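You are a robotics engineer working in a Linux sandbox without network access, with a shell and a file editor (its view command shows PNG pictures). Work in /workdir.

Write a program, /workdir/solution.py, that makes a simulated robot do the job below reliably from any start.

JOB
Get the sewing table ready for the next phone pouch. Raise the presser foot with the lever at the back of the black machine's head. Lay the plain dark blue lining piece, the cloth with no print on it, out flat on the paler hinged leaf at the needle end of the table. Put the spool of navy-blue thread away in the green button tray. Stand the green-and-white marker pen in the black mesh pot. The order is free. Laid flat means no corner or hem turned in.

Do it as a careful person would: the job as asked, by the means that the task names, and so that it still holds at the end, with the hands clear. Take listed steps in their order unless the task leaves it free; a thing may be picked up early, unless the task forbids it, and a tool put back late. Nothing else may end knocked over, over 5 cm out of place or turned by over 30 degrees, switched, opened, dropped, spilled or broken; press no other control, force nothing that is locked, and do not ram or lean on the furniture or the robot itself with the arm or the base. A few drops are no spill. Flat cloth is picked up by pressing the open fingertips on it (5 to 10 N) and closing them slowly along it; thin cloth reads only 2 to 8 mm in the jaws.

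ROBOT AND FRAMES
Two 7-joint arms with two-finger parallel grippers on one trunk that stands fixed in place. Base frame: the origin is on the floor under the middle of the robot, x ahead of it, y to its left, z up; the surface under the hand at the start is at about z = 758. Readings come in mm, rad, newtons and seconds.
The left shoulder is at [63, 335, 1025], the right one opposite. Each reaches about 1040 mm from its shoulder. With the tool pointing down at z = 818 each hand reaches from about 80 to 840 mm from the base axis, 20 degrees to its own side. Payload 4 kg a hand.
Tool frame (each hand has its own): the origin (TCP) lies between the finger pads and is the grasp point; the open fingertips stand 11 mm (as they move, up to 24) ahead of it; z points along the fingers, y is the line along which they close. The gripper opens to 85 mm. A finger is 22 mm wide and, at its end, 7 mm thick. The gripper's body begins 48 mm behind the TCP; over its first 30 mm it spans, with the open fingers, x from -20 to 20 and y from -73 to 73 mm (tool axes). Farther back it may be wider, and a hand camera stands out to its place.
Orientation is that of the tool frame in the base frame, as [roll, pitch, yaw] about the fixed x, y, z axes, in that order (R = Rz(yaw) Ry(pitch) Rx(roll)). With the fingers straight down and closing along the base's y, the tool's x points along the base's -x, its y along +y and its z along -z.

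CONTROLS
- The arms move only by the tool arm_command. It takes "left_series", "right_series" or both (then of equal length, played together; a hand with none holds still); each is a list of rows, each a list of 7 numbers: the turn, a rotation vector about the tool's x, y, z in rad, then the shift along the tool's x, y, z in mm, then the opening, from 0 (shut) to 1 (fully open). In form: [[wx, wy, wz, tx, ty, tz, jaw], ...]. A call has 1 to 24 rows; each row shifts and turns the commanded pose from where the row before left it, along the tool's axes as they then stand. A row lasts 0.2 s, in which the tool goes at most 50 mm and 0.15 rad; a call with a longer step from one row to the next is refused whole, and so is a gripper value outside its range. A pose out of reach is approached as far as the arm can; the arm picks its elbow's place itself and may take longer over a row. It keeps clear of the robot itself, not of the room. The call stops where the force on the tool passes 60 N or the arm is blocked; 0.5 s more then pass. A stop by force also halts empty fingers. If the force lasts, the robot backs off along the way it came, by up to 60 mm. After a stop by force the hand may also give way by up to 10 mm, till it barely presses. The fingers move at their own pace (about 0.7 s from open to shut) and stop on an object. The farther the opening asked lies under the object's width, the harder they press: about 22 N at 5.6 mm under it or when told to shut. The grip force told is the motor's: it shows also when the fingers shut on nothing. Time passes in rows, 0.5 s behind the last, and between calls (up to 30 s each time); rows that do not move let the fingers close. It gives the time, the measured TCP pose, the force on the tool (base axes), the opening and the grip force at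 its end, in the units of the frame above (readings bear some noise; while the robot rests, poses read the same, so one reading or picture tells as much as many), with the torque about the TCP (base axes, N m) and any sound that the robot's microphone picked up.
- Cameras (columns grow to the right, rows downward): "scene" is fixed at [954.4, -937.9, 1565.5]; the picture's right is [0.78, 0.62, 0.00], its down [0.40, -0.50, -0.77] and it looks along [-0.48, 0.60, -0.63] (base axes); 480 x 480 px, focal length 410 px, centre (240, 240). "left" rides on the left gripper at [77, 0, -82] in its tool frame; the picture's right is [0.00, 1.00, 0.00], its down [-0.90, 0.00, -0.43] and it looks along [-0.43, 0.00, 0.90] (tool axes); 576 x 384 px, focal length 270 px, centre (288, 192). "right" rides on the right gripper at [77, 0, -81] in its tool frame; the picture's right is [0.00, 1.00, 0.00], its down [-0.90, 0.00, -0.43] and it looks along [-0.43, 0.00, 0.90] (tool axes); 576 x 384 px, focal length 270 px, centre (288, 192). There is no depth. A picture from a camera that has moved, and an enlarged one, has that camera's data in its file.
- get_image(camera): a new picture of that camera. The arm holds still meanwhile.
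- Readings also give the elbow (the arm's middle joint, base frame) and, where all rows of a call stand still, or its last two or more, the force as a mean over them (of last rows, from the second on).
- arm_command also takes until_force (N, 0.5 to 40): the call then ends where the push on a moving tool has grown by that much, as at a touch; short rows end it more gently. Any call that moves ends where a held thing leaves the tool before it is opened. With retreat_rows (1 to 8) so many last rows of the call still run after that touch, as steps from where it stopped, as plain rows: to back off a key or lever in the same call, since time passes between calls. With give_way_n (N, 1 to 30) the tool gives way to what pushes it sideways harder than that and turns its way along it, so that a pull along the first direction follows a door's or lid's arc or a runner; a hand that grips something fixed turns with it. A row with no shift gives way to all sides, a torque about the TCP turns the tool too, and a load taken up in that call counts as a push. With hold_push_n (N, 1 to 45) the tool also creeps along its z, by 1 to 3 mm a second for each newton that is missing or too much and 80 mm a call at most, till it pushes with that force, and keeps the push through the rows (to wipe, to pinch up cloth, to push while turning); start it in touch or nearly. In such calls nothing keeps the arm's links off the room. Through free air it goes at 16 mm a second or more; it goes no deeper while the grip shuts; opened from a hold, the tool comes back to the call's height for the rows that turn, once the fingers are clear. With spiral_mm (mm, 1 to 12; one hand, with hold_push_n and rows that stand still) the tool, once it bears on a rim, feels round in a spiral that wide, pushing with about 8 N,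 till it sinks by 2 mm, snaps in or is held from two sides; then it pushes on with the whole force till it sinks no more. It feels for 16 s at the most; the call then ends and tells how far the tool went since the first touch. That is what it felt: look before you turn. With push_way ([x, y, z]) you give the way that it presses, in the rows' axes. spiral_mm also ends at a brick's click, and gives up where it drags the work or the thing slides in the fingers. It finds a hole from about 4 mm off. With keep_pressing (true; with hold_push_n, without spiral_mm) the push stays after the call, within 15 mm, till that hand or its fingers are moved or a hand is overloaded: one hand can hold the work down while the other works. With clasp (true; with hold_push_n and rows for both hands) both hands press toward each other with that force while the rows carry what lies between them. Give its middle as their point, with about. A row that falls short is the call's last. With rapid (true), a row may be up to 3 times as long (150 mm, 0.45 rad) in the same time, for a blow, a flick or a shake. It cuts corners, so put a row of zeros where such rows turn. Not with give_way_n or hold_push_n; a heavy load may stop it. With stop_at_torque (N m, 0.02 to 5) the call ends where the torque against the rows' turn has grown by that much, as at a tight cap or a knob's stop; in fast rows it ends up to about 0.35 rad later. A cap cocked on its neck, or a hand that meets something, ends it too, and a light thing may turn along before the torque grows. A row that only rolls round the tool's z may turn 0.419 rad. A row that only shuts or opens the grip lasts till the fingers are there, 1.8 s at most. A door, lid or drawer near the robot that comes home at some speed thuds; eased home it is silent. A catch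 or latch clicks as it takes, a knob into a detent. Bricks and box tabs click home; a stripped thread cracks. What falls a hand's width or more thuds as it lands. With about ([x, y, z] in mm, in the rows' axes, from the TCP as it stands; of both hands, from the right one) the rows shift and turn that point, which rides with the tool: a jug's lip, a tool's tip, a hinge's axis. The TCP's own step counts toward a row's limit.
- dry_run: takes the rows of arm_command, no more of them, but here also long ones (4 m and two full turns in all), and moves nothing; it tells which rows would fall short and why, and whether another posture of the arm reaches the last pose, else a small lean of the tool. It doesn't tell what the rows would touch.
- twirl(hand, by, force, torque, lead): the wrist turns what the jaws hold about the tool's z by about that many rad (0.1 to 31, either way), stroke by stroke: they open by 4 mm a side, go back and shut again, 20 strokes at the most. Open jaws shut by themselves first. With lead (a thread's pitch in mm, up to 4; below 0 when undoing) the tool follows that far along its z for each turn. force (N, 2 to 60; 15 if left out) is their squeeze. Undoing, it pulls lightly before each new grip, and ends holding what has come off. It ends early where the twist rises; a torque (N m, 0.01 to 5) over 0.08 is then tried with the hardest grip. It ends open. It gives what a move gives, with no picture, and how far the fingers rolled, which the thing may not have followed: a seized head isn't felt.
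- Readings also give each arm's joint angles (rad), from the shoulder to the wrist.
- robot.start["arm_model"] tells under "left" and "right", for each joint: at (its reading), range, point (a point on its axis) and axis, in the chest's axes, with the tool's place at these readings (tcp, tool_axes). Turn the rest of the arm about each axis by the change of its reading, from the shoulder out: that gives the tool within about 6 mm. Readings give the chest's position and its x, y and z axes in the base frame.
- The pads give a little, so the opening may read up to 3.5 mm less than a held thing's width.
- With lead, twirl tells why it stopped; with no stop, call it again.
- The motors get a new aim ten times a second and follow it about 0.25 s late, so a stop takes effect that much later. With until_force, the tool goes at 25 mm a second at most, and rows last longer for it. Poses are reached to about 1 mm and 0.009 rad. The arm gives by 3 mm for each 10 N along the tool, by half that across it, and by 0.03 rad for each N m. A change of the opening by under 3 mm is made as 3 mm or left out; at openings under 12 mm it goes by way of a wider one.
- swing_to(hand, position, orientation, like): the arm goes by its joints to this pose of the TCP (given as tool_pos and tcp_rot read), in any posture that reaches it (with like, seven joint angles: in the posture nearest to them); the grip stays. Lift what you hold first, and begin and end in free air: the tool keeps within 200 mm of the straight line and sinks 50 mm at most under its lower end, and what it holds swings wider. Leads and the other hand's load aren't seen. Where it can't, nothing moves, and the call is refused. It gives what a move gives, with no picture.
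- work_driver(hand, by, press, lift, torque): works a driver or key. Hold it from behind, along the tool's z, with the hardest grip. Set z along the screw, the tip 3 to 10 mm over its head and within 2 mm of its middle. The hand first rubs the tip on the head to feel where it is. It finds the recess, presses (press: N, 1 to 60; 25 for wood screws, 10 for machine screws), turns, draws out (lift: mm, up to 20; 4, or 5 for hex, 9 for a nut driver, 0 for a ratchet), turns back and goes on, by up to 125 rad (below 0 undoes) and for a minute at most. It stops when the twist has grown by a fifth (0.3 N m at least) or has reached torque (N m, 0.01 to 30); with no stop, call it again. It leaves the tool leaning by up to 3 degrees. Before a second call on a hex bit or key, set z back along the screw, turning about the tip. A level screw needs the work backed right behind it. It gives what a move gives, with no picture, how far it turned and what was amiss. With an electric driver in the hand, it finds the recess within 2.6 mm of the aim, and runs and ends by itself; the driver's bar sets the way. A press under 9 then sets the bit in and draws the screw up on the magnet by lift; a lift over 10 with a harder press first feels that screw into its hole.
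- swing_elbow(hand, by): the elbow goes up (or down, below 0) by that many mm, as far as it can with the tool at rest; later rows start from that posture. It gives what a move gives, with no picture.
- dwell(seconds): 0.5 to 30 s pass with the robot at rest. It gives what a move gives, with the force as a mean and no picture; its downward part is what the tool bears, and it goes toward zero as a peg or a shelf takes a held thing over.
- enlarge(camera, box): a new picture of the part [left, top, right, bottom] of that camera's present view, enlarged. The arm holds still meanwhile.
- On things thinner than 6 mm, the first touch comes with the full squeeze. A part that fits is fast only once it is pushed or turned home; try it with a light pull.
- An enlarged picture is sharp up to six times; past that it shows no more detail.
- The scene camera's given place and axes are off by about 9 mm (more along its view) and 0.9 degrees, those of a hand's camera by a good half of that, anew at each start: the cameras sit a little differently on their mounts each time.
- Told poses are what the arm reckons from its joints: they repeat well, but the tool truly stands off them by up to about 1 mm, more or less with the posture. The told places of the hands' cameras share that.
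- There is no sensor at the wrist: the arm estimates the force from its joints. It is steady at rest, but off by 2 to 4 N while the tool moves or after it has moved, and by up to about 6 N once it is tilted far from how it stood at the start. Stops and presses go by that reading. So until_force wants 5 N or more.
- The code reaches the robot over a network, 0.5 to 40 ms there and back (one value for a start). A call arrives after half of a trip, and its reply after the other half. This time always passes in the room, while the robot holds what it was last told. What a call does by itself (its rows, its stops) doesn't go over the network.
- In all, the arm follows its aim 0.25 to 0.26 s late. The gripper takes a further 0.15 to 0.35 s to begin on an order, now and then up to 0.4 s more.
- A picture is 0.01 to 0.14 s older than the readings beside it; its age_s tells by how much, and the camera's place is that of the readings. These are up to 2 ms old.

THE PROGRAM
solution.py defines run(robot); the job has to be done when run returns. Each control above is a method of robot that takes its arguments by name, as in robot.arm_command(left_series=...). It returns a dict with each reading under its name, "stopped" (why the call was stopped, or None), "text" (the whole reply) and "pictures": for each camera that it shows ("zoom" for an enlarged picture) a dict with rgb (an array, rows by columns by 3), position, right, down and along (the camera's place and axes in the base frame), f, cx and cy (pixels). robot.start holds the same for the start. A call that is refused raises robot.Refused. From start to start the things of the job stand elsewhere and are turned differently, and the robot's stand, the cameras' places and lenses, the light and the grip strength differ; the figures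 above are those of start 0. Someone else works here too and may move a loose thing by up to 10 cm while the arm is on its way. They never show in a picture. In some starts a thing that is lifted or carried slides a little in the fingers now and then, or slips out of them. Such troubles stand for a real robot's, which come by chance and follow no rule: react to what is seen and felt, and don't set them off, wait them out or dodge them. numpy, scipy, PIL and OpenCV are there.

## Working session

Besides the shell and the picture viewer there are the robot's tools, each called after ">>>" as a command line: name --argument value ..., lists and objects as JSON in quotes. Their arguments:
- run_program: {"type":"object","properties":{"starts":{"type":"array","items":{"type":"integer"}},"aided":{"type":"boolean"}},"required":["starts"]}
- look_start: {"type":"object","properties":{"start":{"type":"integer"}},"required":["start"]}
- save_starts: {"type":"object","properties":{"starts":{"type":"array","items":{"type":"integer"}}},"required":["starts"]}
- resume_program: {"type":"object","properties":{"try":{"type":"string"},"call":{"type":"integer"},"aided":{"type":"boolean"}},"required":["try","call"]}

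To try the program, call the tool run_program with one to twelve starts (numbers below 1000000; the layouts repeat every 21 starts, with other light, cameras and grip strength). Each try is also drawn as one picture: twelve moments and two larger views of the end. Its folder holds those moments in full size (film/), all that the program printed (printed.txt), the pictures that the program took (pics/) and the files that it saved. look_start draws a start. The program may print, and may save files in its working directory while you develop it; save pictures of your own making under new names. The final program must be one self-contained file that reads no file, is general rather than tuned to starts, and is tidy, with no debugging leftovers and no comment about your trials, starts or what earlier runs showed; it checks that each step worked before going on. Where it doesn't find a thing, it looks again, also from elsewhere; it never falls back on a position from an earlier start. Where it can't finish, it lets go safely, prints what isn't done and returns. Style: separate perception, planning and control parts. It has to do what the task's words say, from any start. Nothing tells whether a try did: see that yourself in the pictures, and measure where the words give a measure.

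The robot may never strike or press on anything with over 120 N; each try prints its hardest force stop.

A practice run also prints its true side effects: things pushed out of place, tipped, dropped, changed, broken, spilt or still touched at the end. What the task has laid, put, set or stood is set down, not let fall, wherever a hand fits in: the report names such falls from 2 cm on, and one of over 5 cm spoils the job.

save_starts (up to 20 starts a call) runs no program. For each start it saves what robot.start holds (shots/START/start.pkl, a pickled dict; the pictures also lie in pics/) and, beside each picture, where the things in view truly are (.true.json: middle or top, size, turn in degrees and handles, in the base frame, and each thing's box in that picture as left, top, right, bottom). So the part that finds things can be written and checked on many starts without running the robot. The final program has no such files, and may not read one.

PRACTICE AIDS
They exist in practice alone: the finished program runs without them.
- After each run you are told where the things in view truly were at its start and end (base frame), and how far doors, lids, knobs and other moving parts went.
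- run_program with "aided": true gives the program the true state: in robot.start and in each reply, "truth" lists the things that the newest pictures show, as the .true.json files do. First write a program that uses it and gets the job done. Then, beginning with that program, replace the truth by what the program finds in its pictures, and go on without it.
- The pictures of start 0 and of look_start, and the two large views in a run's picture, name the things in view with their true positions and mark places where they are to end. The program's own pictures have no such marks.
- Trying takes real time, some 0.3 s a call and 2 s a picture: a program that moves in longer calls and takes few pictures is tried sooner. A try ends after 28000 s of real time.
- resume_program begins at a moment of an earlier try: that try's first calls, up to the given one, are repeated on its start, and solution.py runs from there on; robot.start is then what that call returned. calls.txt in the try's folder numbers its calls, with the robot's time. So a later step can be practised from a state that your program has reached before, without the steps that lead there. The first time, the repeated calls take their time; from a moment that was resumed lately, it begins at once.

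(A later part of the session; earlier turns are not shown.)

```bash
cd /workdir; mkdir -p dev; cat > dev/common.py <<'E'
import pickle, json, numpy as np, cv2, glob
def load(n): return pickle.load(open(f'/workdir/shots/{n}/start.pkl','rb'))
def truth(n):
    T={}
    for c in ['scene','left','right']:
        for t in json.load(open(f'/workdir/shots/{n}/pics/000_{c}.true.json'))['things']:
            T.setdefault(t['name'],t)
    return T
def save(name,rgb): cv2.imwrite(name,cv2.cvtColor(np.ascontiguousarray(rgb),cv2.COLOR_RGB2BGR))
E
cd dev; python3 -c "
from common import *
names=set()
for n in range(40):
    T=truth(n); s=load(n); names|=set(T)
    g=lambda k,f='centre': T.get(k,{}).get(f)
    print(n,'L',s['left_tool_pos'],'R',s['right_tool_pos'],'chest',s['chest position'],'cam',s['pictures']['scene']['position'], s['pictures']['scene']['f'], s['pictures']['left']['f'])
    print('   lever',g('presser foot lever','pivot'),g('presser foot lever','handles'),g('presser foot lever','axis'),g('presser foot lever','now'),g('presser foot lever','shut_open'),'spool',g('navy thread spool'),g('navy thread spool','size'),'leaf',g('table leaf top','top'),g('table leaf top','size'),g('table leaf top','yaw'))
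    print('   cloth',g('quilted lining piece','corners'),'tray',g('button tray'),g('button tray','yaw'),g('button tray','size'),'pen',g('marker pen'),g('marker pen','yaw'),g('marker pen','size'),'pot',g('pen pot'),g('pen pot','size'))
print(names)
"
```

```text
0 L [458.8, 28.0, 1144.7] R [388.1, -492.1, 1144.9] chest [-0.0, 0.1, 1024.7] cam [ 954.4 -937.9 1565.5] 409.6 269.7
   lever [415.0, -147.0, 872.0] [[393.0, -147.0, 826.0]] [0.0, 1.0, 0.0] -0.0 [0.0, 80.0] spool [450.0, 68.0, 968.0] [28.0, 28.0, 43.0] leaf [480.0, -550.0, 758.0] [300.0, 320.0] 90.0
   cloth [[687.0, -598.0, 759.0], [884.0, -609.0, 758.0], [892.0, -461.0, 758.0], [694.0, -450.0, 759.0]] tray [689.0, 69.0, 771.0] 161.0 [100.0, 100.0, 26.0] pen [430.0, -320.0, 767.0] 90.0 [135.0, 20.0, 18.0] pot [755.0, -168.0, 807.0] [80.0, 80.0, 98.0]
1 L [460.0, 13.6, 1145.0] R [381.5, -493.7, 1144.7] chest [-0.3, -0.1, 1024.8] cam [ 933.5 -845.2 1745.4] 409.9 269.7
   lever [415.0, -147.0, 872.0] [[393.0, -147.0, 826.0]] [0.0, 1.0, 0.0] -0.0 [0.0, 80.0] spool [450.0, 68.0, 968.0] [28.0, 28.0, 43.0] leaf [480.0, -550.0, 758.0] [300.0, 320.0] 90.0
   cloth [[687.0, -598.0, 759.0], [884.0, -609.0, 758.0], [892.0, -461.0, 758.0], [694.0, -450.0, 759.0]] tray [843.0, -107.0, 771.0] 115.0 [100.0, 100.0, 26.0] pen [430.0, -320.0, 767.0] 90.0 [135.0, 20.0, 18.0] pot [848.0, -331.0, 807.0] [80.0, 80.0, 98.0]
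2 L [458.7, -15.9, 1144.2] R [304.9, -344.3, 1228.7] chest [0.1, -0.0, 1025.1] cam [1095.7 -688.7 1757.2] 432.0 269.7
   lever [415.0, -147.0, 872.0] [[393.0, -147.0, 826.0]] [0.0, 1.0, 0.0] -0.0 [0.0, 80.0] spool [450.0, 68.0, 968.0] [28.0, 28.0, 43.0] leaf [480.0, -550.0, 758.0] [300.0, 320.0] 90.0
   cloth [[687.0, -598.0, 759.0], [884.0, -609.0, 758.0], [892.0, -461.0, 758.0], [694.0, -450.0, 759.0]] tray [859.0, 61.0, 771.0] -129.0 [100.0, 100.0, 26.0] pen [430.0, -320.0, 767.0] 90.0 [135.0, 20.0, 18.0] pot [769.0, -292.0, 807.0] [80.0, 80.0, 98.0]
3 L [457.4, -47.2, 1144.8] R [389.9, -506.3, 1168.6] chest [-0.1, -0.1, 1024.7] cam [ 888.9 -789.6 1828.5] 385.5 269.7
   lever [465.0, -197.0, 872.0] [[443.0, -197.0, 826.0]] [0.0, 1.0, 0.0] -0.0 [0.0, 80.0] spool [500.0, 18.0, 968.0] [28.0, 28.0, 43.0] leaf [530.0, -600.0, 758.0] [300.0, 320.0] 90.0
   cloth [[737.0, -648.0, 759.0], [934.0, -659.0, 758.0], [942.0, -511.0, 758.0], [744.0, -500.0, 759.0]] tray [826.0, 82.0, 771.0] 163.0 [100.0, 100.0, 26.0] pen [480.0, -370.0, 767.0] 90.0 [135.0, 20.0, 18.0] pot [880.0, -411.0, 807.0] [80.0, 80.0, 98.0]
4 L [458.9, 21.2, 1143.9] R [430.6, -332.0, 1144.8] chest [-0.0, 0.1, 1024.6] cam [ 582.2  530.2 1687.8] 409.4 269.7
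   lever [465.0, -97.0, 872.0] [[443.0, -97.0, 826.0]] [0.0, 1.0, 0.0] -0.0 [0.0, 80.0] spool [500.0, 118.0, 968.0] [28.0, 28.0, 43.0] leaf [530.0, -500.0, 758.0] [300.0, 320.0] 90.0
   cloth [[737.0, -548.0, 759.0], [934.0, -559.0, 758.0], [942.0, -411.0, 758.0], [744.0, -400.0, 759.0]] tray [927.0, 64.0, 771.0] -27.0 [100.0, 100.0, 26.0] pen [480.0, -270.0, 767.0] 90.0 [135.0, 20.0, 18.0] pot [821.0, -130.0, 807.0] [80.0, 80.0, 98.0]
5 L [460.0, -1.6, 1145.2] R [432.0, -422.5, 1144.8] chest [-0.1, -0.1, 1024.6] cam [1003.4 -808.6 1691.7] 413.4 269.7
   lever [465.0, -97.0, 872.0] [[443.0, -97.0, 826.0]] [0.0, 1.0, 0.0] -0.0 [0.0, 80.0] spool [500.0, 118.0, 968.0] [28.0, 28.0, 43.0] leaf [530.0, -500.0, 758.0] [300.0, 320.0] 90.0
   cloth [[737.0, -549.0, 759.0], [934.0, -559.0, 758.0], [942.0, -411.0, 758.0], [744.0, -400.0, 759.0]] tray [852.0, -81.0, 771.0] -155.0 [100.0, 100.0, 26.0] pen [480.0, -270.0, 767.0] 90.0 [135.0, 20.0, 18.0] pot [796.0, -224.0, 807.0] [80.0, 80.0, 98.0]
6 L [371.8, -55.3, 1144.4] R [359.6, -407.5, 1206.4] chest [0.1, -0.2, 1024.8] cam [ 556.2  448.6 1694.5] 403.8 269.7
   lever [465.0, -197.0, 872.0] [[443.0, -197.0, 826.0]] [0.0, 1.0, 0.0] -0.0 [0.0, 80.0] spool [500.0, 18.0, 968.0] [28.0, 28.0, 43.0] leaf [530.0, -600.0, 758.0] [300.0, 320.0] 90.0
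   cloth [[737.0, -649.0, 759.0], [934.0, -659.0, 758.0], [942.0, -511.0, 758.0], [744.0, -500.0, 759.0]] tray [803.0, -131.0, 771.0] -178.0 [100.0, 100.0, 26.0] pen [480.0, -370.0, 767.0] 90.0 [135.0, 20.0, 18.0] pot [924.0, -193.0, 807.0] [80.0, 80.0, 98.0]
7 L [459.7, -15.3, 1144.4] R [315.5, -333.6, 1235.2] chest [-0.1, 0.1, 1024.7] cam [ 787.2  451.7 1586.6] 421.5 269.7
   lever [465.0, -197.0, 872.0] [[443.0, -197.0, 826.0]] [0.0, 1.0, 0.0] -0.0 [0.0, 80.0] spool [500.0, 18.0, 968.0] [28.0, 28.0, 43.0] leaf [530.0, -600.0, 758.0] [300.0, 320.0] 90.0
   cloth [[737.0, -648.0, 759.0], [934.0, -659.0, 758.0], [942.0, -511.0, 758.0], [744.0, -500.0, 759.0]] tray [789.0, 31.0, 771.0] 150.0 [100.0, 100.0, 26.0] pen [480.0, -370.0, 767.0] 90.0 [135.0, 20.0, 18.0] pot [672.0, -219.0, 807.0] [80.0, 80.0, 98.0]
8 L [371.9, -57.5, 1144.8] R [393.2, -460.2, 1144.8] chest [0.1, 0.1, 1024.8] cam [1093.4 -884.3 1586.8] 417.7 269.7
   lever [465.0, -197.0, 872.0] [[443.0, -197.0, 826.0]] [0.0, 1.0, 0.0] -0.0 [0.0, 80.0] spool [500.0, 18.0, 968.0] [28.0, 28.0, 43.0] leaf [530.0, -600.0, 758.0] [300.0, 320.0] 90.0
   cloth [[737.0, -648.0, 759.0], [934.0, -659.0, 758.0], [942.0, -511.0, 758.0], [744.0, -500.0, 759.0]] tray [792.0, 71.0, 771.0] 69.0 [100.0, 100.0, 26.0] pen [480.0, -370.0, 767.0] 90.0 [135.0, 20.0, 18.0] pot [811.0, -224.0, 807.0] [80.0, 80.0, 98.0]
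9 L [372.5, 52.0, 1168.0] R [344.1, -304.2, 1215.4] chest [-0.1, 0.1, 1024.8] cam [1142.1 -823.3 2047. ] 587.0 269.7
   lever [465.0, -97.0, 872.0] [[443.0, -97.0, 826.0]] [0.0, 1.0, 0.0] -0.0 [0.0, 80.0] spool [500.0, 118.0, 968.0] [28.0, 28.0, 43.0] leaf [530.0, -500.0, 758.0] [300.0, 320.0] 90.0
   cloth [[737.0, -548.0, 759.0], [934.0, -559.0, 758.0], [942.0, -411.0, 758.0], [744.0, -400.0, 759.0]] tray [828.0, 151.0, 771.0] -22.0 [100.0, 100.0, 26.0] pen [480.0, -270.0, 767.0] 90.0 [135.0, 20.0, 18.0] pot [832.0, -174.0, 807.0] [80.0, 80.0, 98.0]
10 L [459.8, -5.1, 1144.6] R [409.2, -464.6, 1145.0] chest [-0.1, -0.0, 1024.9] cam [ 645.7  743.3 1908.6] 621.8 269.7
   lever [415.0, -147.0, 872.0] [[393.0, -147.0, 826.0]] [0.0, 1.0, 0.0] -0.0 [0.0, 80.0] spool [450.0, 68.0, 968.0] [28.0, 28.0, 43.0] leaf [480.0, -550.0, 758.0] [300.0, 320.0] 90.0
   cloth [[687.0, -599.0, 759.0], [884.0, -609.0, 758.0], [892.0, -461.0, 758.0], [694.0, -450.0, 759.0]] tray [712.0, 2.0, 771.0] -88.0 [100.0, 100.0, 26.0] pen [430.0, -320.0, 767.0] 90.0 [135.0, 20.0, 18.0] pot [806.0, -394.0, 807.0] [80.0, 80.0, 98.0]
11 L [460.6, -5.5, 1144.6] R [291.9, -236.5, 1235.4] chest [-0.1, -0.0, 1024.8] cam [ 581.8  829.6 1875.9] 649.3 269.7
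   lever [415.0, -97.0, 872.0] [[393.0, -97.0, 826.0]] [0.0, 1.0, 0.0] -0.0 [0.0, 80.0] spool [450.0, 118.0, 968.0] [28.0, 28.0, 43.0] leaf [480.0, -500.0, 758.0] [300.0, 320.0] 90.0
   cloth [[687.0, -548.0, 759.0], [884.0, -559.0, 758.0], [892.0, -411.0, 758.0], [694.0, -400.0, 759.0]] tray [857.0, 17.0, 771.0] -49.0 [100.0, 100.0, 26.0] pen [430.0, -270.0, 767.0] 90.0 [135.0, 20.0, 18.0] pot [795.0, -157.0, 807.0] [80.0, 80.0, 98.0]
12 L [372.7, -57.3, 1145.3] R [395.3, -455.0, 1144.7] chest [-0.0, 0.1, 1024.8] cam [ 695.7  318.5 1785.2] 395.5 269.7
   lever [465.0, -197.0, 872.0] [[443.0, -197.0, 826.0]] [0.0, 1.0, 0.0] -0.0 [0.0, 80.0] spool [500.0, 18.0, 968.0] [28.0, 28.0, 43.0] leaf [530.0, -600.0, 758.0] [300.0, 320.0] 90.0
   cloth [[737.0, -648.0, 759.0], [934.0, -659.0, 758.0], [942.0, -511.0, 758.0], [744.0, -500.0, 759.0]] tray [725.0, -241.0, 771.0] 86.0 [100.0, 100.0, 26.0] pen [480.0, -370.0, 767.0] 90.0 [135.0, 20.0, 18.0] pot [850.0, -347.0, 807.0] [80.0, 80.0, 98.0]
13 L [376.4, -2.5, 1224.3] R [334.6, -315.4, 1177.0] chest [-0.1, -0.1, 1024.6] cam [1041.3 -645.3 1788.6] 420.2 269.7
   lever [465.0, -97.0, 872.0] [[443.0, -97.0, 826.0]] [0.0, 1.0, 0.0] -0.0 [0.0, 80.0] spool [500.0, 118.0, 968.0] [28.0, 28.0, 43.0] leaf [530.0, -500.0, 758.0] [300.0, 320.0] 90.0
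   cloth [[737.0, -548.0, 759.0], [934.0, -559.0, 758.0], [942.0, -411.0, 758.0], [744.0, -400.0, 759.0]] tray [877.0, 64.0, 771.0] -83.0 [100.0, 100.0, 26.0] pen [480.0, -270.0, 767.0] 90.0 [135.0, 20.0, 18.0] pot [823.0, -265.0, 807.0] [80.0, 80.0, 98.0]
14 L [370.8, -63.5, 1144.6] R [357.2, -510.4, 1144.6] chest [-0.1, 0.0, 1024.8] cam [ 747.7 -818.1 1805.8] 385.3 269.7
   lever [365.0, -147.0, 872.0] [[343.0, -147.0, 826.0]] [0.0, 1.0, 0.0] -0.0 [0.0, 80.0] spool [400.0, 68.0, 968.0] [28.0, 28.0, 43.0] leaf [430.0, -550.0, 758.0] [300.0, 320.0] 90.0
   cloth [[637.0, -599.0, 759.0], [834.0, -609.0, 758.0], [842.0, -461.0, 758.0], [644.0, -450.0, 759.0]] tray [766.0, -135.0, 771.0] 88.0 [100.0, 100.0, 26.0] pen [380.0, -320.0, 767.0] 90.0 [135.0, 20.0, 18.0] pot [550.0, -34.0, 807.0] [80.0, 80.0, 98.0]
15 L [458.7, -27.0, 1144.2] R [345.0, -419.8, 1226.4] chest [0.1, 0.1, 1024.7] cam [1054.  -762.2 1813.9] 469.3 269.7
   lever [465.0, -197.0, 872.0] [[443.0, -197.0, 826.0]] [0.0, 1.0, 0.0] -0.0 [0.0, 80.0] spool [500.0, 18.0, 968.0] [28.0, 28.0, 43.0] leaf [530.0, -600.0, 758.0] [300.0, 320.0] 90.0
   cloth [[737.0, -648.0, 759.0], [934.0, -659.0, 758.0], [942.0, -511.0, 758.0], [744.0, -500.0, 759.0]] tray [783.0, -95.0, 771.0] -16.0 [100.0, 100.0, 26.0] pen [480.0, -370.0, 767.0] 90.0 [135.0, 20.0, 18.0] pot [944.0, -279.0, 807.0] [80.0, 80.0, 98.0]
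16 L [459.7, 7.4, 1144.3] R [422.3, -342.6, 1144.4] chest [-0.0, -0.1, 1024.9] cam [ 742.5 -757.4 1825.8] 376.6 269.7
   lever [465.0, -97.0, 872.0] [[443.0, -97.0, 826.0]] [0.0, 1.0, 0.0] -0.0 [0.0, 80.0] spool [500.0, 118.0, 968.0] [28.0, 28.0, 43.0] leaf [530.0, -500.0, 758.0] [300.0, 320.0] 90.0
   cloth [[737.0, -548.0, 759.0], [934.0, -559.0, 758.0], [942.0, -411.0, 758.0], [744.0, -400.0, 759.0]] tray [816.0, 183.0, 771.0] -99.0 [100.0, 100.0, 26.0] pen [480.0, -270.0, 767.0] 90.0 [135.0, 20.0, 18.0] pot [685.0, -101.0, 807.0] [80.0, 80.0, 98.0]
17 L [457.9, -42.3, 1144.0] R [358.3, -471.3, 1144.8] chest [-0.1, -0.1, 1024.9] cam [1115.1 -658.4 1793. ] 483.5 269.7
   lever [465.0, -197.0, 872.0] [[443.0, -197.0, 826.0]] [0.0, 1.0, 0.0] -0.0 [0.0, 80.0] spool [500.0, 18.0, 968.0] [28.0, 28.0, 43.0] leaf [530.0, -600.0, 758.0] [300.0, 320.0] 90.0
   cloth [[737.0, -648.0, 759.0], [934.0, -659.0, 758.0], [942.0, -511.0, 758.0], [744.0, -500.0, 759.0]] tray [766.0, -97.0, 771.0] -89.0 [100.0, 100.0, 26.0] pen [480.0, -370.0, 767.0] 90.0 [135.0, 20.0, 18.0] pot [893.0, -305.0, 807.0] [80.0, 80.0, 98.0]
18 L [372.9, -51.2, 1201.0] R [331.6, -318.3, 1224.8] chest [-0.0, 0.1, 1024.7] cam [1026.9 -818.7 1734.7] 446.6 269.7
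   lever [415.0, -147.0, 872.0] [[393.0, -147.0, 826.0]] [0.0, 1.0, 0.0] -0.0 [0.0, 80.0] spool [450.0, 68.0, 968.0] [28.0, 28.0, 43.0] leaf [480.0, -550.0, 758.0] [300.0, 320.0] 90.0
   cloth [[687.0, -598.0, 759.0], [884.0, -609.0, 758.0], [892.0, -461.0, 758.0], [694.0, -450.0, 759.0]] tray [891.0, 29.0, 771.0] -100.0 [100.0, 100.0, 26.0] pen [430.0, -320.0, 767.0] 90.0 [135.0, 20.0, 18.0] pot [740.0, -249.0, 807.0] [80.0, 80.0, 98.0]
19 L [459.8, -4.3, 1144.5] R [432.7, -383.8, 1144.7] chest [-0.1, -0.1, 1024.8] cam [ 350.1  624.9 1494.1] 463.0 269.7
   lever [465.0, -97.0, 872.0] [[443.0, -97.0, 826.0]] [0.0, 1.0, 0.0] -0.0 [0.0, 80.0] spool [500.0, 118.0, 968.0] [28.0, 28.0, 43.0] leaf [530.0, -500.0, 758.0] [300.0, 320.0] 90.0
   cloth [[737.0, -548.0, 759.0], [934.0, -559.0, 758.0], [942.0, -411.0, 758.0], [744.0, -400.0, 759.0]] tray [856.0, 66.0, 771.0] 25.0 [100.0, 100.0, 26.0] pen [480.0, -270.0, 767.0] 90.0 [135.0, 20.0, 18.0] pot [818.0, -310.0, 807.0] [80.0, 80.0, 98.0]
20 L [459.9, -16.1, 1144.4] R [315.3, -442.4, 1213.1] chest [0.1, 0.1, 1024.7] cam [ -63.4 -972.6 1516.5] 433.9 269.7
   lever [415.0, -197.0, 872.0] [[393.0, -197.0, 826.0]] [0.0, 1.0, 0.0] -0.0 [0.0, 80.0] spool [450.0, 18.0, 968.0] [28.0, 28.0, 43.0] leaf [480.0, -600.0, 758.0] [300.0, 320.0] 90.0
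   cloth [[687.0, -649.0, 759.0], [884.0, -659.0, 758.0], [892.0, -511.0, 758.0], [694.0, -500.0, 759.0]] tray [802.0, -208.0, 771.0] -61.0 [100.0, 100.0, 26.0] pen [430.0, -370.0, 767.0] 90.0 [135.0, 20.0, 18.0] pot [806.0, -392.0, 807.0] [80.0, 80.0, 98.0]
21 L [459.7, -17.5, 1144.7] R [385.7, -382.6, 1172.8] chest [0.1, 0.0, 1024.8] cam [ 826.4 -864.7 1725. ] 382.6 269.7
   lever [415.0, -147.0, 872.0] [[393.0, -147.0, 826.0]] [0.0, 1.0, 0.0] -0.0 [0.0, 80.0] spool [450.0, 68.0, 968.0] [28.0, 28.0, 43.0] leaf [480.0, -550.0, 758.0] [300.0, 320.0] 90.0
   cloth [[687.0, -598.0, 759.0], [884.0, -609.0, 758.0], [892.0, -461.0, 758.0], [694.0, -450.0, 759.0]] tray [689.0, 69.0, 771.0] 161.0 [100.0, 100.0, 26.0] pen [430.0, -320.0, 767.0] 90.0 [135.0, 20.0, 18.0] pot [755.0, -168.0, 807.0] [80.0, 80.0, 98.0]
22 L [459.8, 14.6, 1144.4] R [413.7, -444.6, 1145.0] chest [-0.1, -0.1, 1024.8] cam [1026.  -839.7 1689.5] 429.5 269.7
   lever [415.0, -147.0, 872.0] [[393.0, -147.0, 826.0]] [0.0, 1.0, 0.0] -0.0 [0.0, 80.0] spool [450.0, 68.0, 968.0] [28.0, 28.0, 43.0] leaf [480.0, -550.0, 758.0] [300.0, 320.0] 90.0
   cloth [[687.0, -598.0, 759.0], [884.0, -609.0, 758.0], [892.0, -461.0, 758.0], [694.0, -450.0, 759.0]] tray [843.0, -107.0, 771.0] 115.0 [100.0, 100.0, 26.0] pen [430.0, -320.0, 767.0] 90.0 [135.0, 20.0, 18.0] pot [848.0, -331.0, 807.0] [80.0, 80.0, 98.0]
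23 L [459.0, -28.6, 1144.7] R [300.2, -348.1, 1228.2] chest [-0.0, 0.1, 1024.9] cam [1051.3 -867.9 1659.6] 433.6 269.7
   lever [415.0, -147.0, 872.0] [[393.0, -147.0, 826.0]] [0.0, 1.0, 0.0] -0.0 [0.0, 80.0] spool [450.0, 68.0, 968.0] [28.0, 28.0, 43.0] leaf [480.0, -550.0, 758.0] [300.0, 320.0] 90.0
   cloth [[687.0, -598.0, 759.0], [884.0, -609.0, 758.0], [892.0, -461.0, 758.0], [694.0, -450.0, 759.0]] tray [859.0, 61.0, 771.0] -129.0 [100.0, 100.0, 26.0] pen [430.0, -320.0, 767.0] 90.0 [135.0, 20.0, 18.0] pot [769.0, -292.0, 807.0] [80.0, 80.0, 98.0]
24 L [458.0, -38.4, 1144.7] R [308.1, -447.9, 1144.8] chest [-0.0, -0.0, 1024.8] cam [  465.3 -1002.7  1731.1] 418.1 269.7
   lever [465.0, -197.0, 872.0] [[443.0, -197.0, 826.0]] [0.0, 1.0, 0.0] -0.0 [0.0, 80.0] spool [500.0, 18.0, 968.0] [28.0, 28.0, 43.0] leaf [530.0, -600.0, 758.0] [300.0, 320.0] 90.0
   cloth [[737.0, -648.0, 759.0], [934.0, -659.0, 758.0], [942.0, -511.0, 758.0], [744.0, -500.0, 759.0]] tray [826.0, 82.0, 771.0] 163.0 [100.0, 100.0, 26.0] pen [480.0, -370.0, 767.0] 90.0 [135.0, 20.0, 18.0] pot [880.0, -411.0, 807.0] [80.0, 80.0, 98.0]
25 L [458.7, 31.5, 1144.9] R [444.1, -377.5, 1144.7] chest [-0.0, -0.0, 1024.8] cam [1157.1 -764.1 1668.1] 438.1 269.7
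   lever [465.0, -97.0, 872.0] [[443.0, -97.0, 826.0]] [0.0, 1.0, 0.0] -0.0 [0.0, 80.0] spool [500.0, 118.0, 968.0] [28.0, 28.0, 43.0] leaf [530.0, -500.0, 758.0] [300.0, 320.0] 90.0
   cloth [[737.0, -548.0, 759.0], [934.0, -559.0, 758.0], [942.0, -411.0, 758.0], [744.0, -400.0, 759.0]] tray [927.0, 64.0, 771.0] -27.0 [100.0, 100.0, 26.0] pen [480.0, -270.0, 767.0] 90.0 [135.0, 20.0, 18.0] pot [821.0, -130.0, 807.0] [80.0, 80.0, 98.0]
26 L [374.0, 37.2, 1221.4] R [344.8, -304.5, 1192.4] chest [0.1, -0.1, 1024.8] cam [ 856.3 -785.1 1788.1] 411.2 269.7
   lever [465.0, -97.0, 872.0] [[443.0, -97.0, 826.0]] [0.0, 1.0, 0.0] -0.0 [0.0, 80.0] spool [500.0, 118.0, 968.0] [28.0, 28.0, 43.0] leaf [530.0, -500.0, 758.0] [300.0, 320.0] 90.0
   cloth [[737.0, -548.0, 759.0], [934.0, -559.0, 758.0], [942.0, -411.0, 758.0], [744.0, -400.0, 759.0]] tray [852.0, -81.0, 771.0] -155.0 [100.0, 100.0, 26.0] pen [480.0, -270.0, 767.0] 90.0 [135.0, 20.0, 18.0] pot [796.0, -224.0, 807.0] [80.0, 80.0, 98.0]
27 L [459.6, 0.3, 1144.9] R [306.9, -448.2, 1168.6] chest [-0.1, 0.2, 1024.9] cam [ 878.5 -941.1 1770.7] 395.6 269.7
   lever [465.0, -197.0, 872.0] [[443.0, -197.0, 826.0]] [0.0, 1.0, 0.0] -0.0 [0.0, 80.0] spool [500.0, 18.0, 968.0] [28.0, 28.0, 43.0] leaf [530.0, -600.0, 758.0] [300.0, 320.0] 90.0
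   cloth [[737.0, -648.0, 759.0], [934.0, -659.0, 758.0], [942.0, -511.0, 758.0], [744.0, -500.0, 759.0]] tray [803.0, -131.0, 771.0] -178.0 [100.0, 100.0, 26.0] pen [480.0, -370.0, 767.0] 90.0 [135.0, 20.0, 18.0] pot [924.0, -193.0, 807.0] [80.0, 80.0, 98.0]
28 L [459.4, -20.4, 1144.8] R [395.4, -486.3, 1145.3] chest [0.1, 0.1, 1024.7] cam [1020.7 -704.6 1782.7] 407.1 269.7
   lever [465.0, -197.0, 872.0] [[443.0, -197.0, 826.0]] [0.0, 1.0, 0.0] -0.0 [0.0, 80.0] spool [500.0, 18.0, 968.0] [28.0, 28.0, 43.0] leaf [530.0, -600.0, 758.0] [300.0, 320.0] 90.0
   cloth [[737.0, -649.0, 759.0], [934.0, -659.0, 758.0], [942.0, -511.0, 758.0], [744.0, -500.0, 759.0]] tray [789.0, 31.0, 771.0] 150.0 [100.0, 100.0, 26.0] pen [480.0, -370.0, 767.0] 90.0 [135.0, 20.0, 18.0] pot [672.0, -219.0, 807.0] [80.0, 80.0, 98.0]
29 L [459.1, -29.1, 1145.2] R [411.2, -439.6, 1145.0] chest [-0.0, 0.1, 1024.8] cam [ 923.9 -866.7 1730.6] 384.2 269.7
   lever [465.0, -197.0, 872.0] [[443.0, -197.0, 826.0]] [0.0, 1.0, 0.0] -0.0 [0.0, 80.0] spool [500.0, 18.0, 968.0] [28.0, 28.0, 43.0] leaf [530.0, -600.0, 758.0] [300.0, 320.0] 90.0
   cloth [[737.0, -648.0, 759.0], [934.0, -659.0, 758.0], [942.0, -511.0, 758.0], [744.0, -500.0, 759.0]] tray [792.0, 71.0, 771.0] 69.0 [100.0, 100.0, 26.0] pen [480.0, -370.0, 767.0] 90.0 [135.0, 20.0, 18.0] pot [811.0, -224.0, 807.0] [80.0, 80.0, 98.0]
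30 L [456.3, 58.7, 1144.4] R [365.2, -278.9, 1176.3] chest [0.1, -0.0, 1025.0] cam [ 609.7 -899.5 1732.5] 392.5 269.7
   lever [465.0, -97.0, 872.0] [[443.0, -97.0, 826.0]] [0.0, 1.0, 0.0] -0.0 [0.0, 80.0] spool [500.0, 118.0, 968.0] [28.0, 28.0, 43.0] leaf [530.0, -500.0, 758.0] [300.0, 320.0] 90.0
   cloth [[737.0, -548.0, 759.0], [934.0, -559.0, 758.0], [942.0, -411.0, 758.0], [744.0, -400.0, 759.0]] tray [828.0, 151.0, 771.0] -22.0 [100.0, 100.0, 26.0] pen [480.0, -270.0, 767.0] 90.0 [135.0, 20.0, 18.0] pot [832.0, -174.0, 807.0] [80.0, 80.0, 98.0]
31 L [459.7, -4.7, 1144.6] R [328.9, -432.1, 1215.1] chest [-0.1, 0.0, 1024.6] cam [1067.7 -849.4 2100.6] 543.5 269.7
   lever [415.0, -147.0, 872.0] [[393.0, -147.0, 826.0]] [0.0, 1.0, 0.0] -0.0 [0.0, 80.0] spool [450.0, 68.0, 968.0] [28.0, 28.0, 43.0] leaf [480.0, -550.0, 758.0] [300.0, 320.0] 90.0
   cloth [[687.0, -598.0, 759.0], [884.0, -609.0, 758.0], [892.0, -461.0, 758.0], [694.0, -450.0, 759.0]] tray [712.0, 2.0, 771.0] -88.0 [100.0, 100.0, 26.0] pen [430.0, -320.0, 767.0] 90.0 [135.0, 20.0, 18.0] pot [806.0, -394.0, 807.0] [80.0, 80.0, 98.0]
32 L [458.8, 37.7, 1177.1] R [355.0, -291.7, 1209.3] chest [-0.0, -0.0, 1024.8] cam [ 542.8 -868.  1805.1] 518.3 269.7
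   lever [415.0, -97.0, 872.0] [[393.0, -97.0, 826.0]] [0.0, 1.0, 0.0] -0.0 [0.0, 80.0] spool [450.0, 118.0, 968.0] [28.0, 28.0, 43.0] leaf [480.0, -500.0, 758.0] [300.0, 320.0] 90.0
   cloth [[687.0, -548.0, 759.0], [884.0, -559.0, 758.0], [892.0, -411.0, 758.0], [694.0, -400.0, 759.0]] tray [857.0, 17.0, 771.0] -49.0 [100.0, 100.0, 26.0] pen [430.0, -270.0, 767.0] 90.0 [135.0, 20.0, 18.0] pot [795.0, -157.0, 807.0] [80.0, 80.0, 98.0]
33 L [459.5, -14.6, 1144.5] R [252.5, -385.0, 1239.1] chest [-0.1, -0.1, 1024.8] cam [ 814.  -957.3 1735.4] 381.7 269.7
   lever [465.0, -197.0, 872.0] [[443.0, -197.0, 826.0]] [0.0, 1.0, 0.0] -0.0 [0.0, 80.0] spool [500.0, 18.0, 968.0] [28.0, 28.0, 43.0] leaf [530.0, -600.0, 758.0] [300.0, 320.0] 90.0
   cloth [[737.0, -648.0, 759.0], [934.0, -659.0, 758.0], [942.0, -511.0, 758.0], [744.0, -500.0, 759.0]] tray [725.0, -241.0, 771.0] 86.0 [100.0, 100.0, 26.0] pen [480.0, -370.0, 767.0] 90.0 [135.0, 20.0, 18.0] pot [850.0, -347.0, 807.0] [80.0, 80.0, 98.0]
34 L [459.5, 9.5, 1144.9] R [337.1, -311.9, 1200.2] chest [-0.0, 0.1, 1025.1] cam [ 914.3 -864.  1704.5] 400.7 269.7
   lever [465.0, -97.0, 872.0] [[443.0, -97.0, 826.0]] [0.0, 1.0, 0.0] -0.0 [0.0, 80.0] spool [500.0, 118.0, 968.0] [28.0, 28.0, 43.0] leaf [530.0, -500.0, 758.0] [300.0, 320.0] 90.0
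   cloth [[737.0, -548.0, 759.0], [934.0, -559.0, 758.0], [942.0, -411.0, 758.0], [744.0, -400.0, 759.0]] tray [877.0, 64.0, 771.0] -83.0 [100.0, 100.0, 26.0] pen [480.0, -270.0, 767.0] 90.0 [135.0, 20.0, 18.0] pot [823.0, -265.0, 807.0] [80.0, 80.0, 98.0]
35 L [459.1, -23.0, 1173.2] R [401.4, -424.5, 1189.7] chest [0.0, 0.1, 1024.9] cam [ 873.2 -683.  1832. ] 413.3 269.7
   lever [365.0, -147.0, 872.0] [[343.0, -147.0, 826.0]] [0.0, 1.0, 0.0] -0.0 [0.0, 80.0] spool [400.0, 68.0, 968.0] [28.0, 28.0, 43.0] leaf [430.0, -550.0, 758.0] [300.0, 320.0] 90.0
   cloth [[637.0, -598.0, 759.0], [834.0, -609.0, 758.0], [842.0, -461.0, 758.0], [644.0, -450.0, 759.0]] tray [766.0, -135.0, 771.0] 88.0 [100.0, 100.0, 26.0] pen [380.0, -320.0, 767.0] 90.0 [135.0, 20.0, 18.0] pot [550.0, -34.0, 807.0] [80.0, 80.0, 98.0]
36 L [456.5, -51.1, 1165.9] R [380.2, -508.1, 1144.6] chest [0.0, -0.0, 1024.8] cam [1009.  -904.1 1748.2] 433.6 269.7
   lever [465.0, -197.0, 872.0] [[443.0, -197.0, 826.0]] [0.0, 1.0, 0.0] -0.0 [0.0, 80.0] spool [500.0, 18.0, 968.0] [28.0, 28.0, 43.0] leaf [530.0, -600.0, 758.0] [300.0, 320.0] 90.0
   cloth [[737.0, -648.0, 759.0], [934.0, -659.0, 758.0], [942.0, -511.0, 758.0], [744.0, -500.0, 759.0]] tray [783.0, -95.0, 771.0] -16.0 [100.0, 100.0, 26.0] pen [480.0, -370.0, 767.0] 90.0 [135.0, 20.0, 18.0] pot [944.0, -279.0, 807.0] [80.0, 80.0, 98.0]
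37 L [459.9, 4.4, 1165.0] R [365.7, -278.0, 1176.4] chest [-0.1, -0.0, 1024.7] cam [ 968.3 -839.2 1654.9] 409.2 269.7
   lever [465.0, -97.0, 872.0] [[443.0, -97.0, 826.0]] [0.0, 1.0, 0.0] -0.0 [0.0, 80.0] spool [500.0, 118.0, 968.0] [28.0, 28.0, 43.0] leaf [530.0, -500.0, 758.0] [300.0, 320.0] 90.0
   cloth [[737.0, -548.0, 759.0], [934.0, -559.0, 758.0], [942.0, -411.0, 758.0], [744.0, -400.0, 759.0]] tray [816.0, 183.0, 771.0] -99.0 [100.0, 100.0, 26.0] pen [480.0, -270.0, 767.0] 90.0 [135.0, 20.0, 18.0] pot [685.0, -101.0, 807.0] [80.0, 80.0, 98.0]
38 L [459.9, -2.0, 1144.9] R [299.6, -453.5, 1201.6] chest [-0.0, 0.1, 1024.9] cam [ 827.4 -977.8 1733.9] 389.7 269.7
   lever [465.0, -197.0, 872.0] [[443.0, -197.0, 826.0]] [0.0, 1.0, 0.0] -0.0 [0.0, 80.0] spool [500.0, 18.0, 968.0] [28.0, 28.0, 43.0] leaf [530.0, -600.0, 758.0] [300.0, 320.0] 90.0
   cloth [[737.0, -649.0, 759.0], [934.0, -659.0, 758.0], [942.0, -511.0, 758.0], [744.0, -500.0, 759.0]] tray [766.0, -97.0, 771.0] -89.0 [100.0, 100.0, 26.0] pen [480.0, -370.0, 767.0] 90.0 [135.0, 20.0, 18.0] pot [893.0, -305.0, 807.0] [80.0, 80.0, 98.0]
39 L [459.7, 3.6, 1145.0] R [354.3, -412.5, 1175.5] chest [-0.1, -0.1, 1024.6] cam [ 962.1 -922.1 1687.3] 420.8 269.7
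   lever [415.0, -147.0, 872.0] [[393.0, -147.0, 826.0]] [0.0, 1.0, 0.0] -0.0 [0.0, 80.0] spool [450.0, 68.0, 968.0] [28.0, 28.0, 43.0] leaf [480.0, -550.0, 758.0] [300.0, 320.0] 90.0
   cloth [[687.0, -599.0, 759.0], [884.0, -609.0, 758.0], [892.0, -461.0, 758.0], [694.0, -450.0, 759.0]] tray [891.0, 29.0, 771.0] -100.0 [100.0, 100.0, 26.0] pen [430.0, -320.0, 767.0] 90.0 [135.0, 20.0, 18.0] pot [740.0, -249.0, 807.0] [80.0, 80.0, 98.0]
{'pen pot', 'hand wheel', 'navy thread spool', 'bobbin winder lever', 'table leaf top', 'hand crank', 'slide plate', 'foot pressure screw', 'marker pen', 'thread tension dial', 'stitch length lever', 'button tray', 'winder spindle', 'needle bar', 'thread take-up lever', 'presser foot', 'presser foot lever', 'quilted lining piece'}
```

```bash
cd /workdir/dev; python3 -c "
from common import *
for k in range(0,21,9):
    ims=[load(n)['pictures']['scene']['rgb'] for n in range(k,k+9)]
    save(f'sc{k}.png',np.vstack([np.hstack(ims[i*3:i*3+3]) for i in range(3)]))
"
```

```text
(no output)
```

View /workdir/dev/sc0.png

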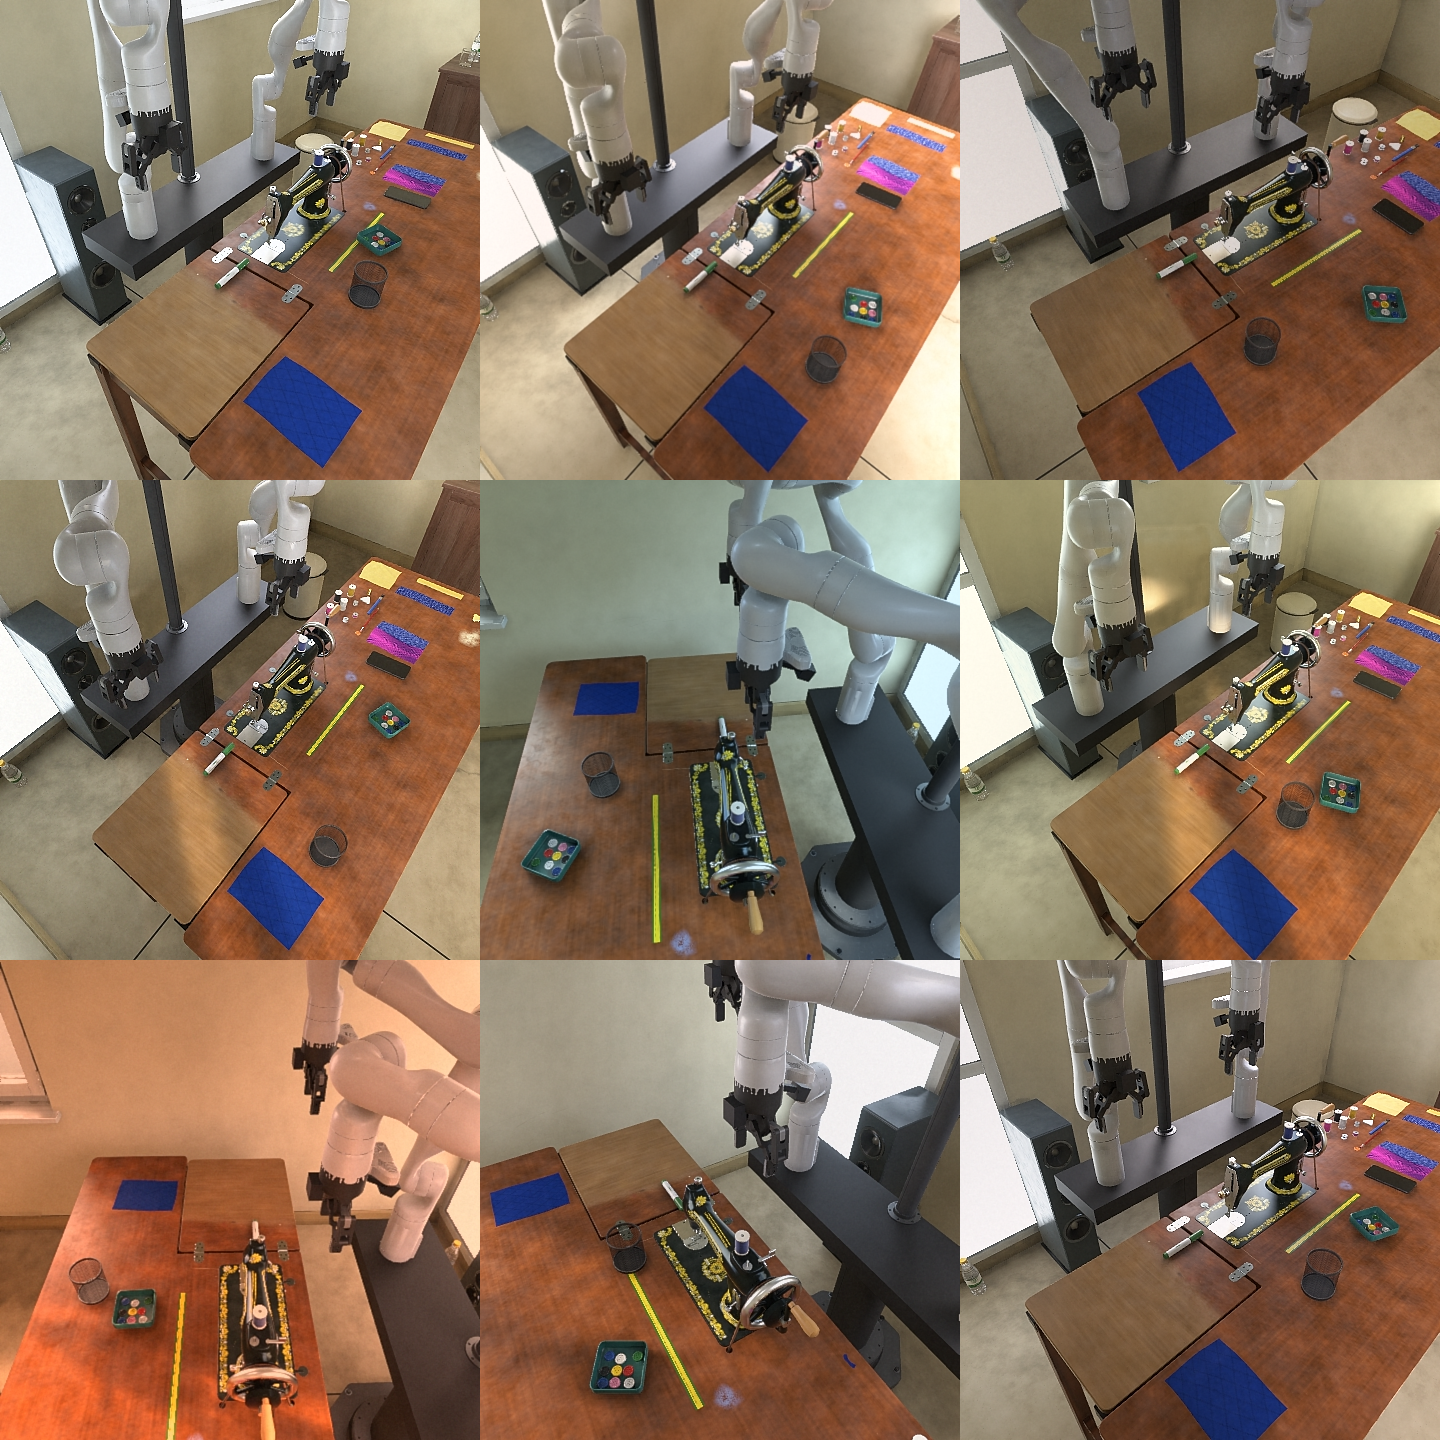

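View /workdir/dev/sc9.png

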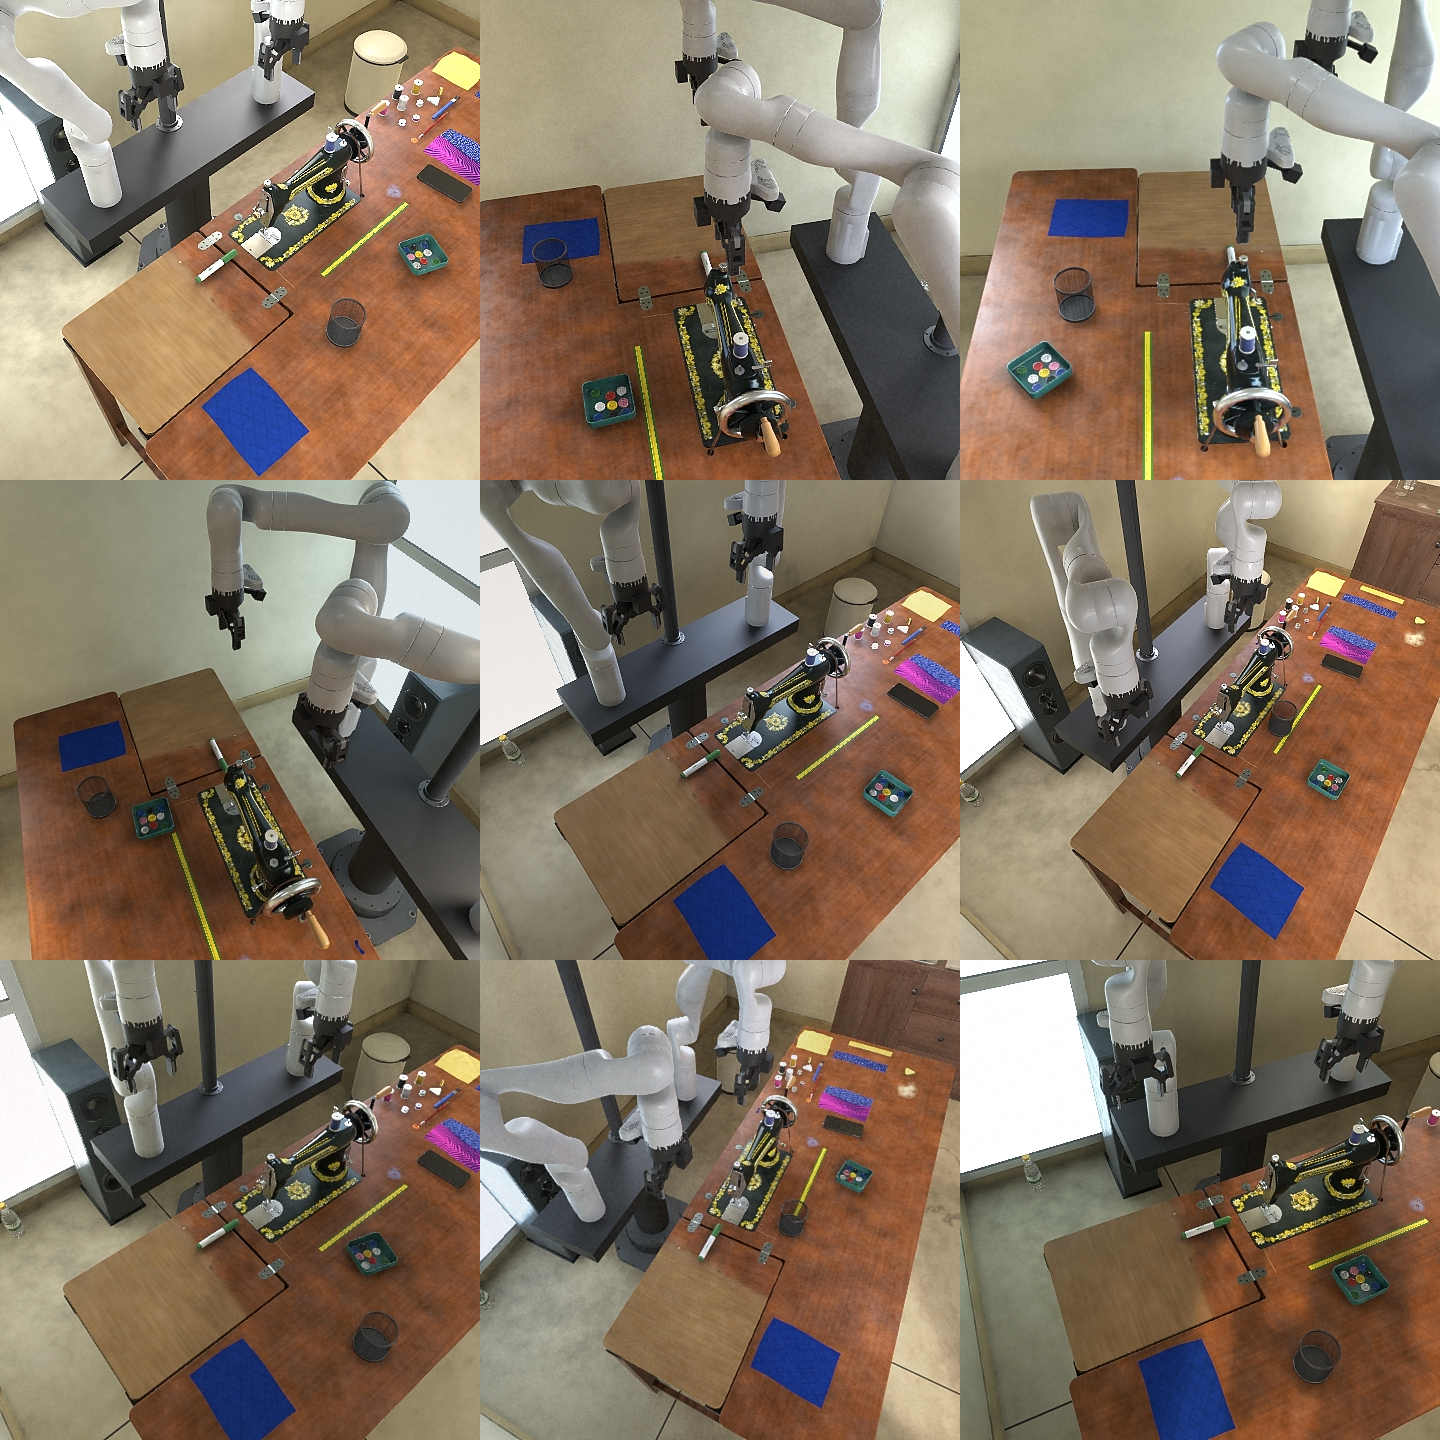

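```bash
cd /workdir/dev; python3 -c "
from common import *
for c in ['left','right']:
    ims=[load(n)['pictures'][c]['rgb'] for n in range(0,12)]
    save(f'h_{c}.png',np.vstack([np.hstack(ims[i*3:i*3+3]) for i in range(4)]))
for n in range(40):
    T=truth(n)
    for k in ['slide plate','stitch length lever']:
        if k in T: print(n,T[k])
" | head -8
```

```text
2 {'name': 'slide plate', 'centre': [450.0, -194.0, 759.0], 'handles': [[449.0, -216.0, 760.0]], 'moves': 'slides', 'axis': [0.0, -1.0, 0.0], 'now': 0.0, 'shut_open': [0.0, 52.0], 'box': [242, 241, 271, 264]}
6 {'name': 'slide plate', 'centre': [500.0, -244.0, 759.0], 'handles': [[499.0, -266.0, 760.0]], 'moves': 'slides', 'axis': [0.0, -1.0, 0.0], 'now': 0.0, 'shut_open': [0.0, 52.0], 'box': [240, 304, 245, 323]}
6 {'name': 'stitch length lever', 'centre': [552.0, 56.0, 829.0], 'handles': [[554.0, 56.0, 828.0]], 'moves': 'turns', 'axis': [0.0, 1.0, 0.0], 'pivot': [505.0, 56.0, 848.0], 'now': 22.0, 'shut_open': [30.0, -28.0], 'box': [230, 404, 242, 412]}
7 {'name': 'stitch length lever', 'centre': [552.0, 56.0, 829.0], 'handles': [[554.0, 56.0, 828.0]], 'moves': 'turns', 'axis': [0.0, 1.0, 0.0], 'pivot': [505.0, 56.0, 848.0], 'now': 22.0, 'shut_open': [30.0, -28.0], 'box': [244, 342, 256, 353]}
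10 {'name': 'stitch length lever', 'centre': [502.0, 106.0, 829.0], 'handles': [[504.0, 106.0, 828.0]], 'moves': 'turns', 'axis': [0.0, 1.0, 0.0], 'pivot': [455.0, 106.0, 848.0], 'now': 22.0, 'shut_open': [30.0, -28.0], 'box': [234, 405, 245, 414]}
11 {'name': 'slide plate', 'centre': [450.0, -144.0, 759.0], 'handles': [[449.0, -166.0, 760.0]], 'moves': 'slides', 'axis': [0.0, -1.0, 0.0], 'now': 0.0, 'shut_open': [0.0, 52.0], 'box': [254, 298, 267, 319]}
15 {'name': 'slide plate', 'centre': [500.0, -244.0, 759.0], 'handles': [[499.0, -266.0, 760.0]], 'moves': 'slides', 'axis': [0.0, -1.0, 0.0], 'now': 0.0, 'shut_open': [0.0, 52.0], 'box': [243, 245, 274, 270]}
17 {'name': 'stitch length lever', 'centre': [552.0, 56.0, 829.0], 'handles': [[554.0, 56.0, 828.0]], 'moves': 'turns', 'axis': [0.0, 1.0, 0.0], 'pivot': [505.0, 56.0, 848.0], 'now': 22.0, 'shut_open': [30.0, -28.0], 'box': [403, 215, 410, 225]}
```

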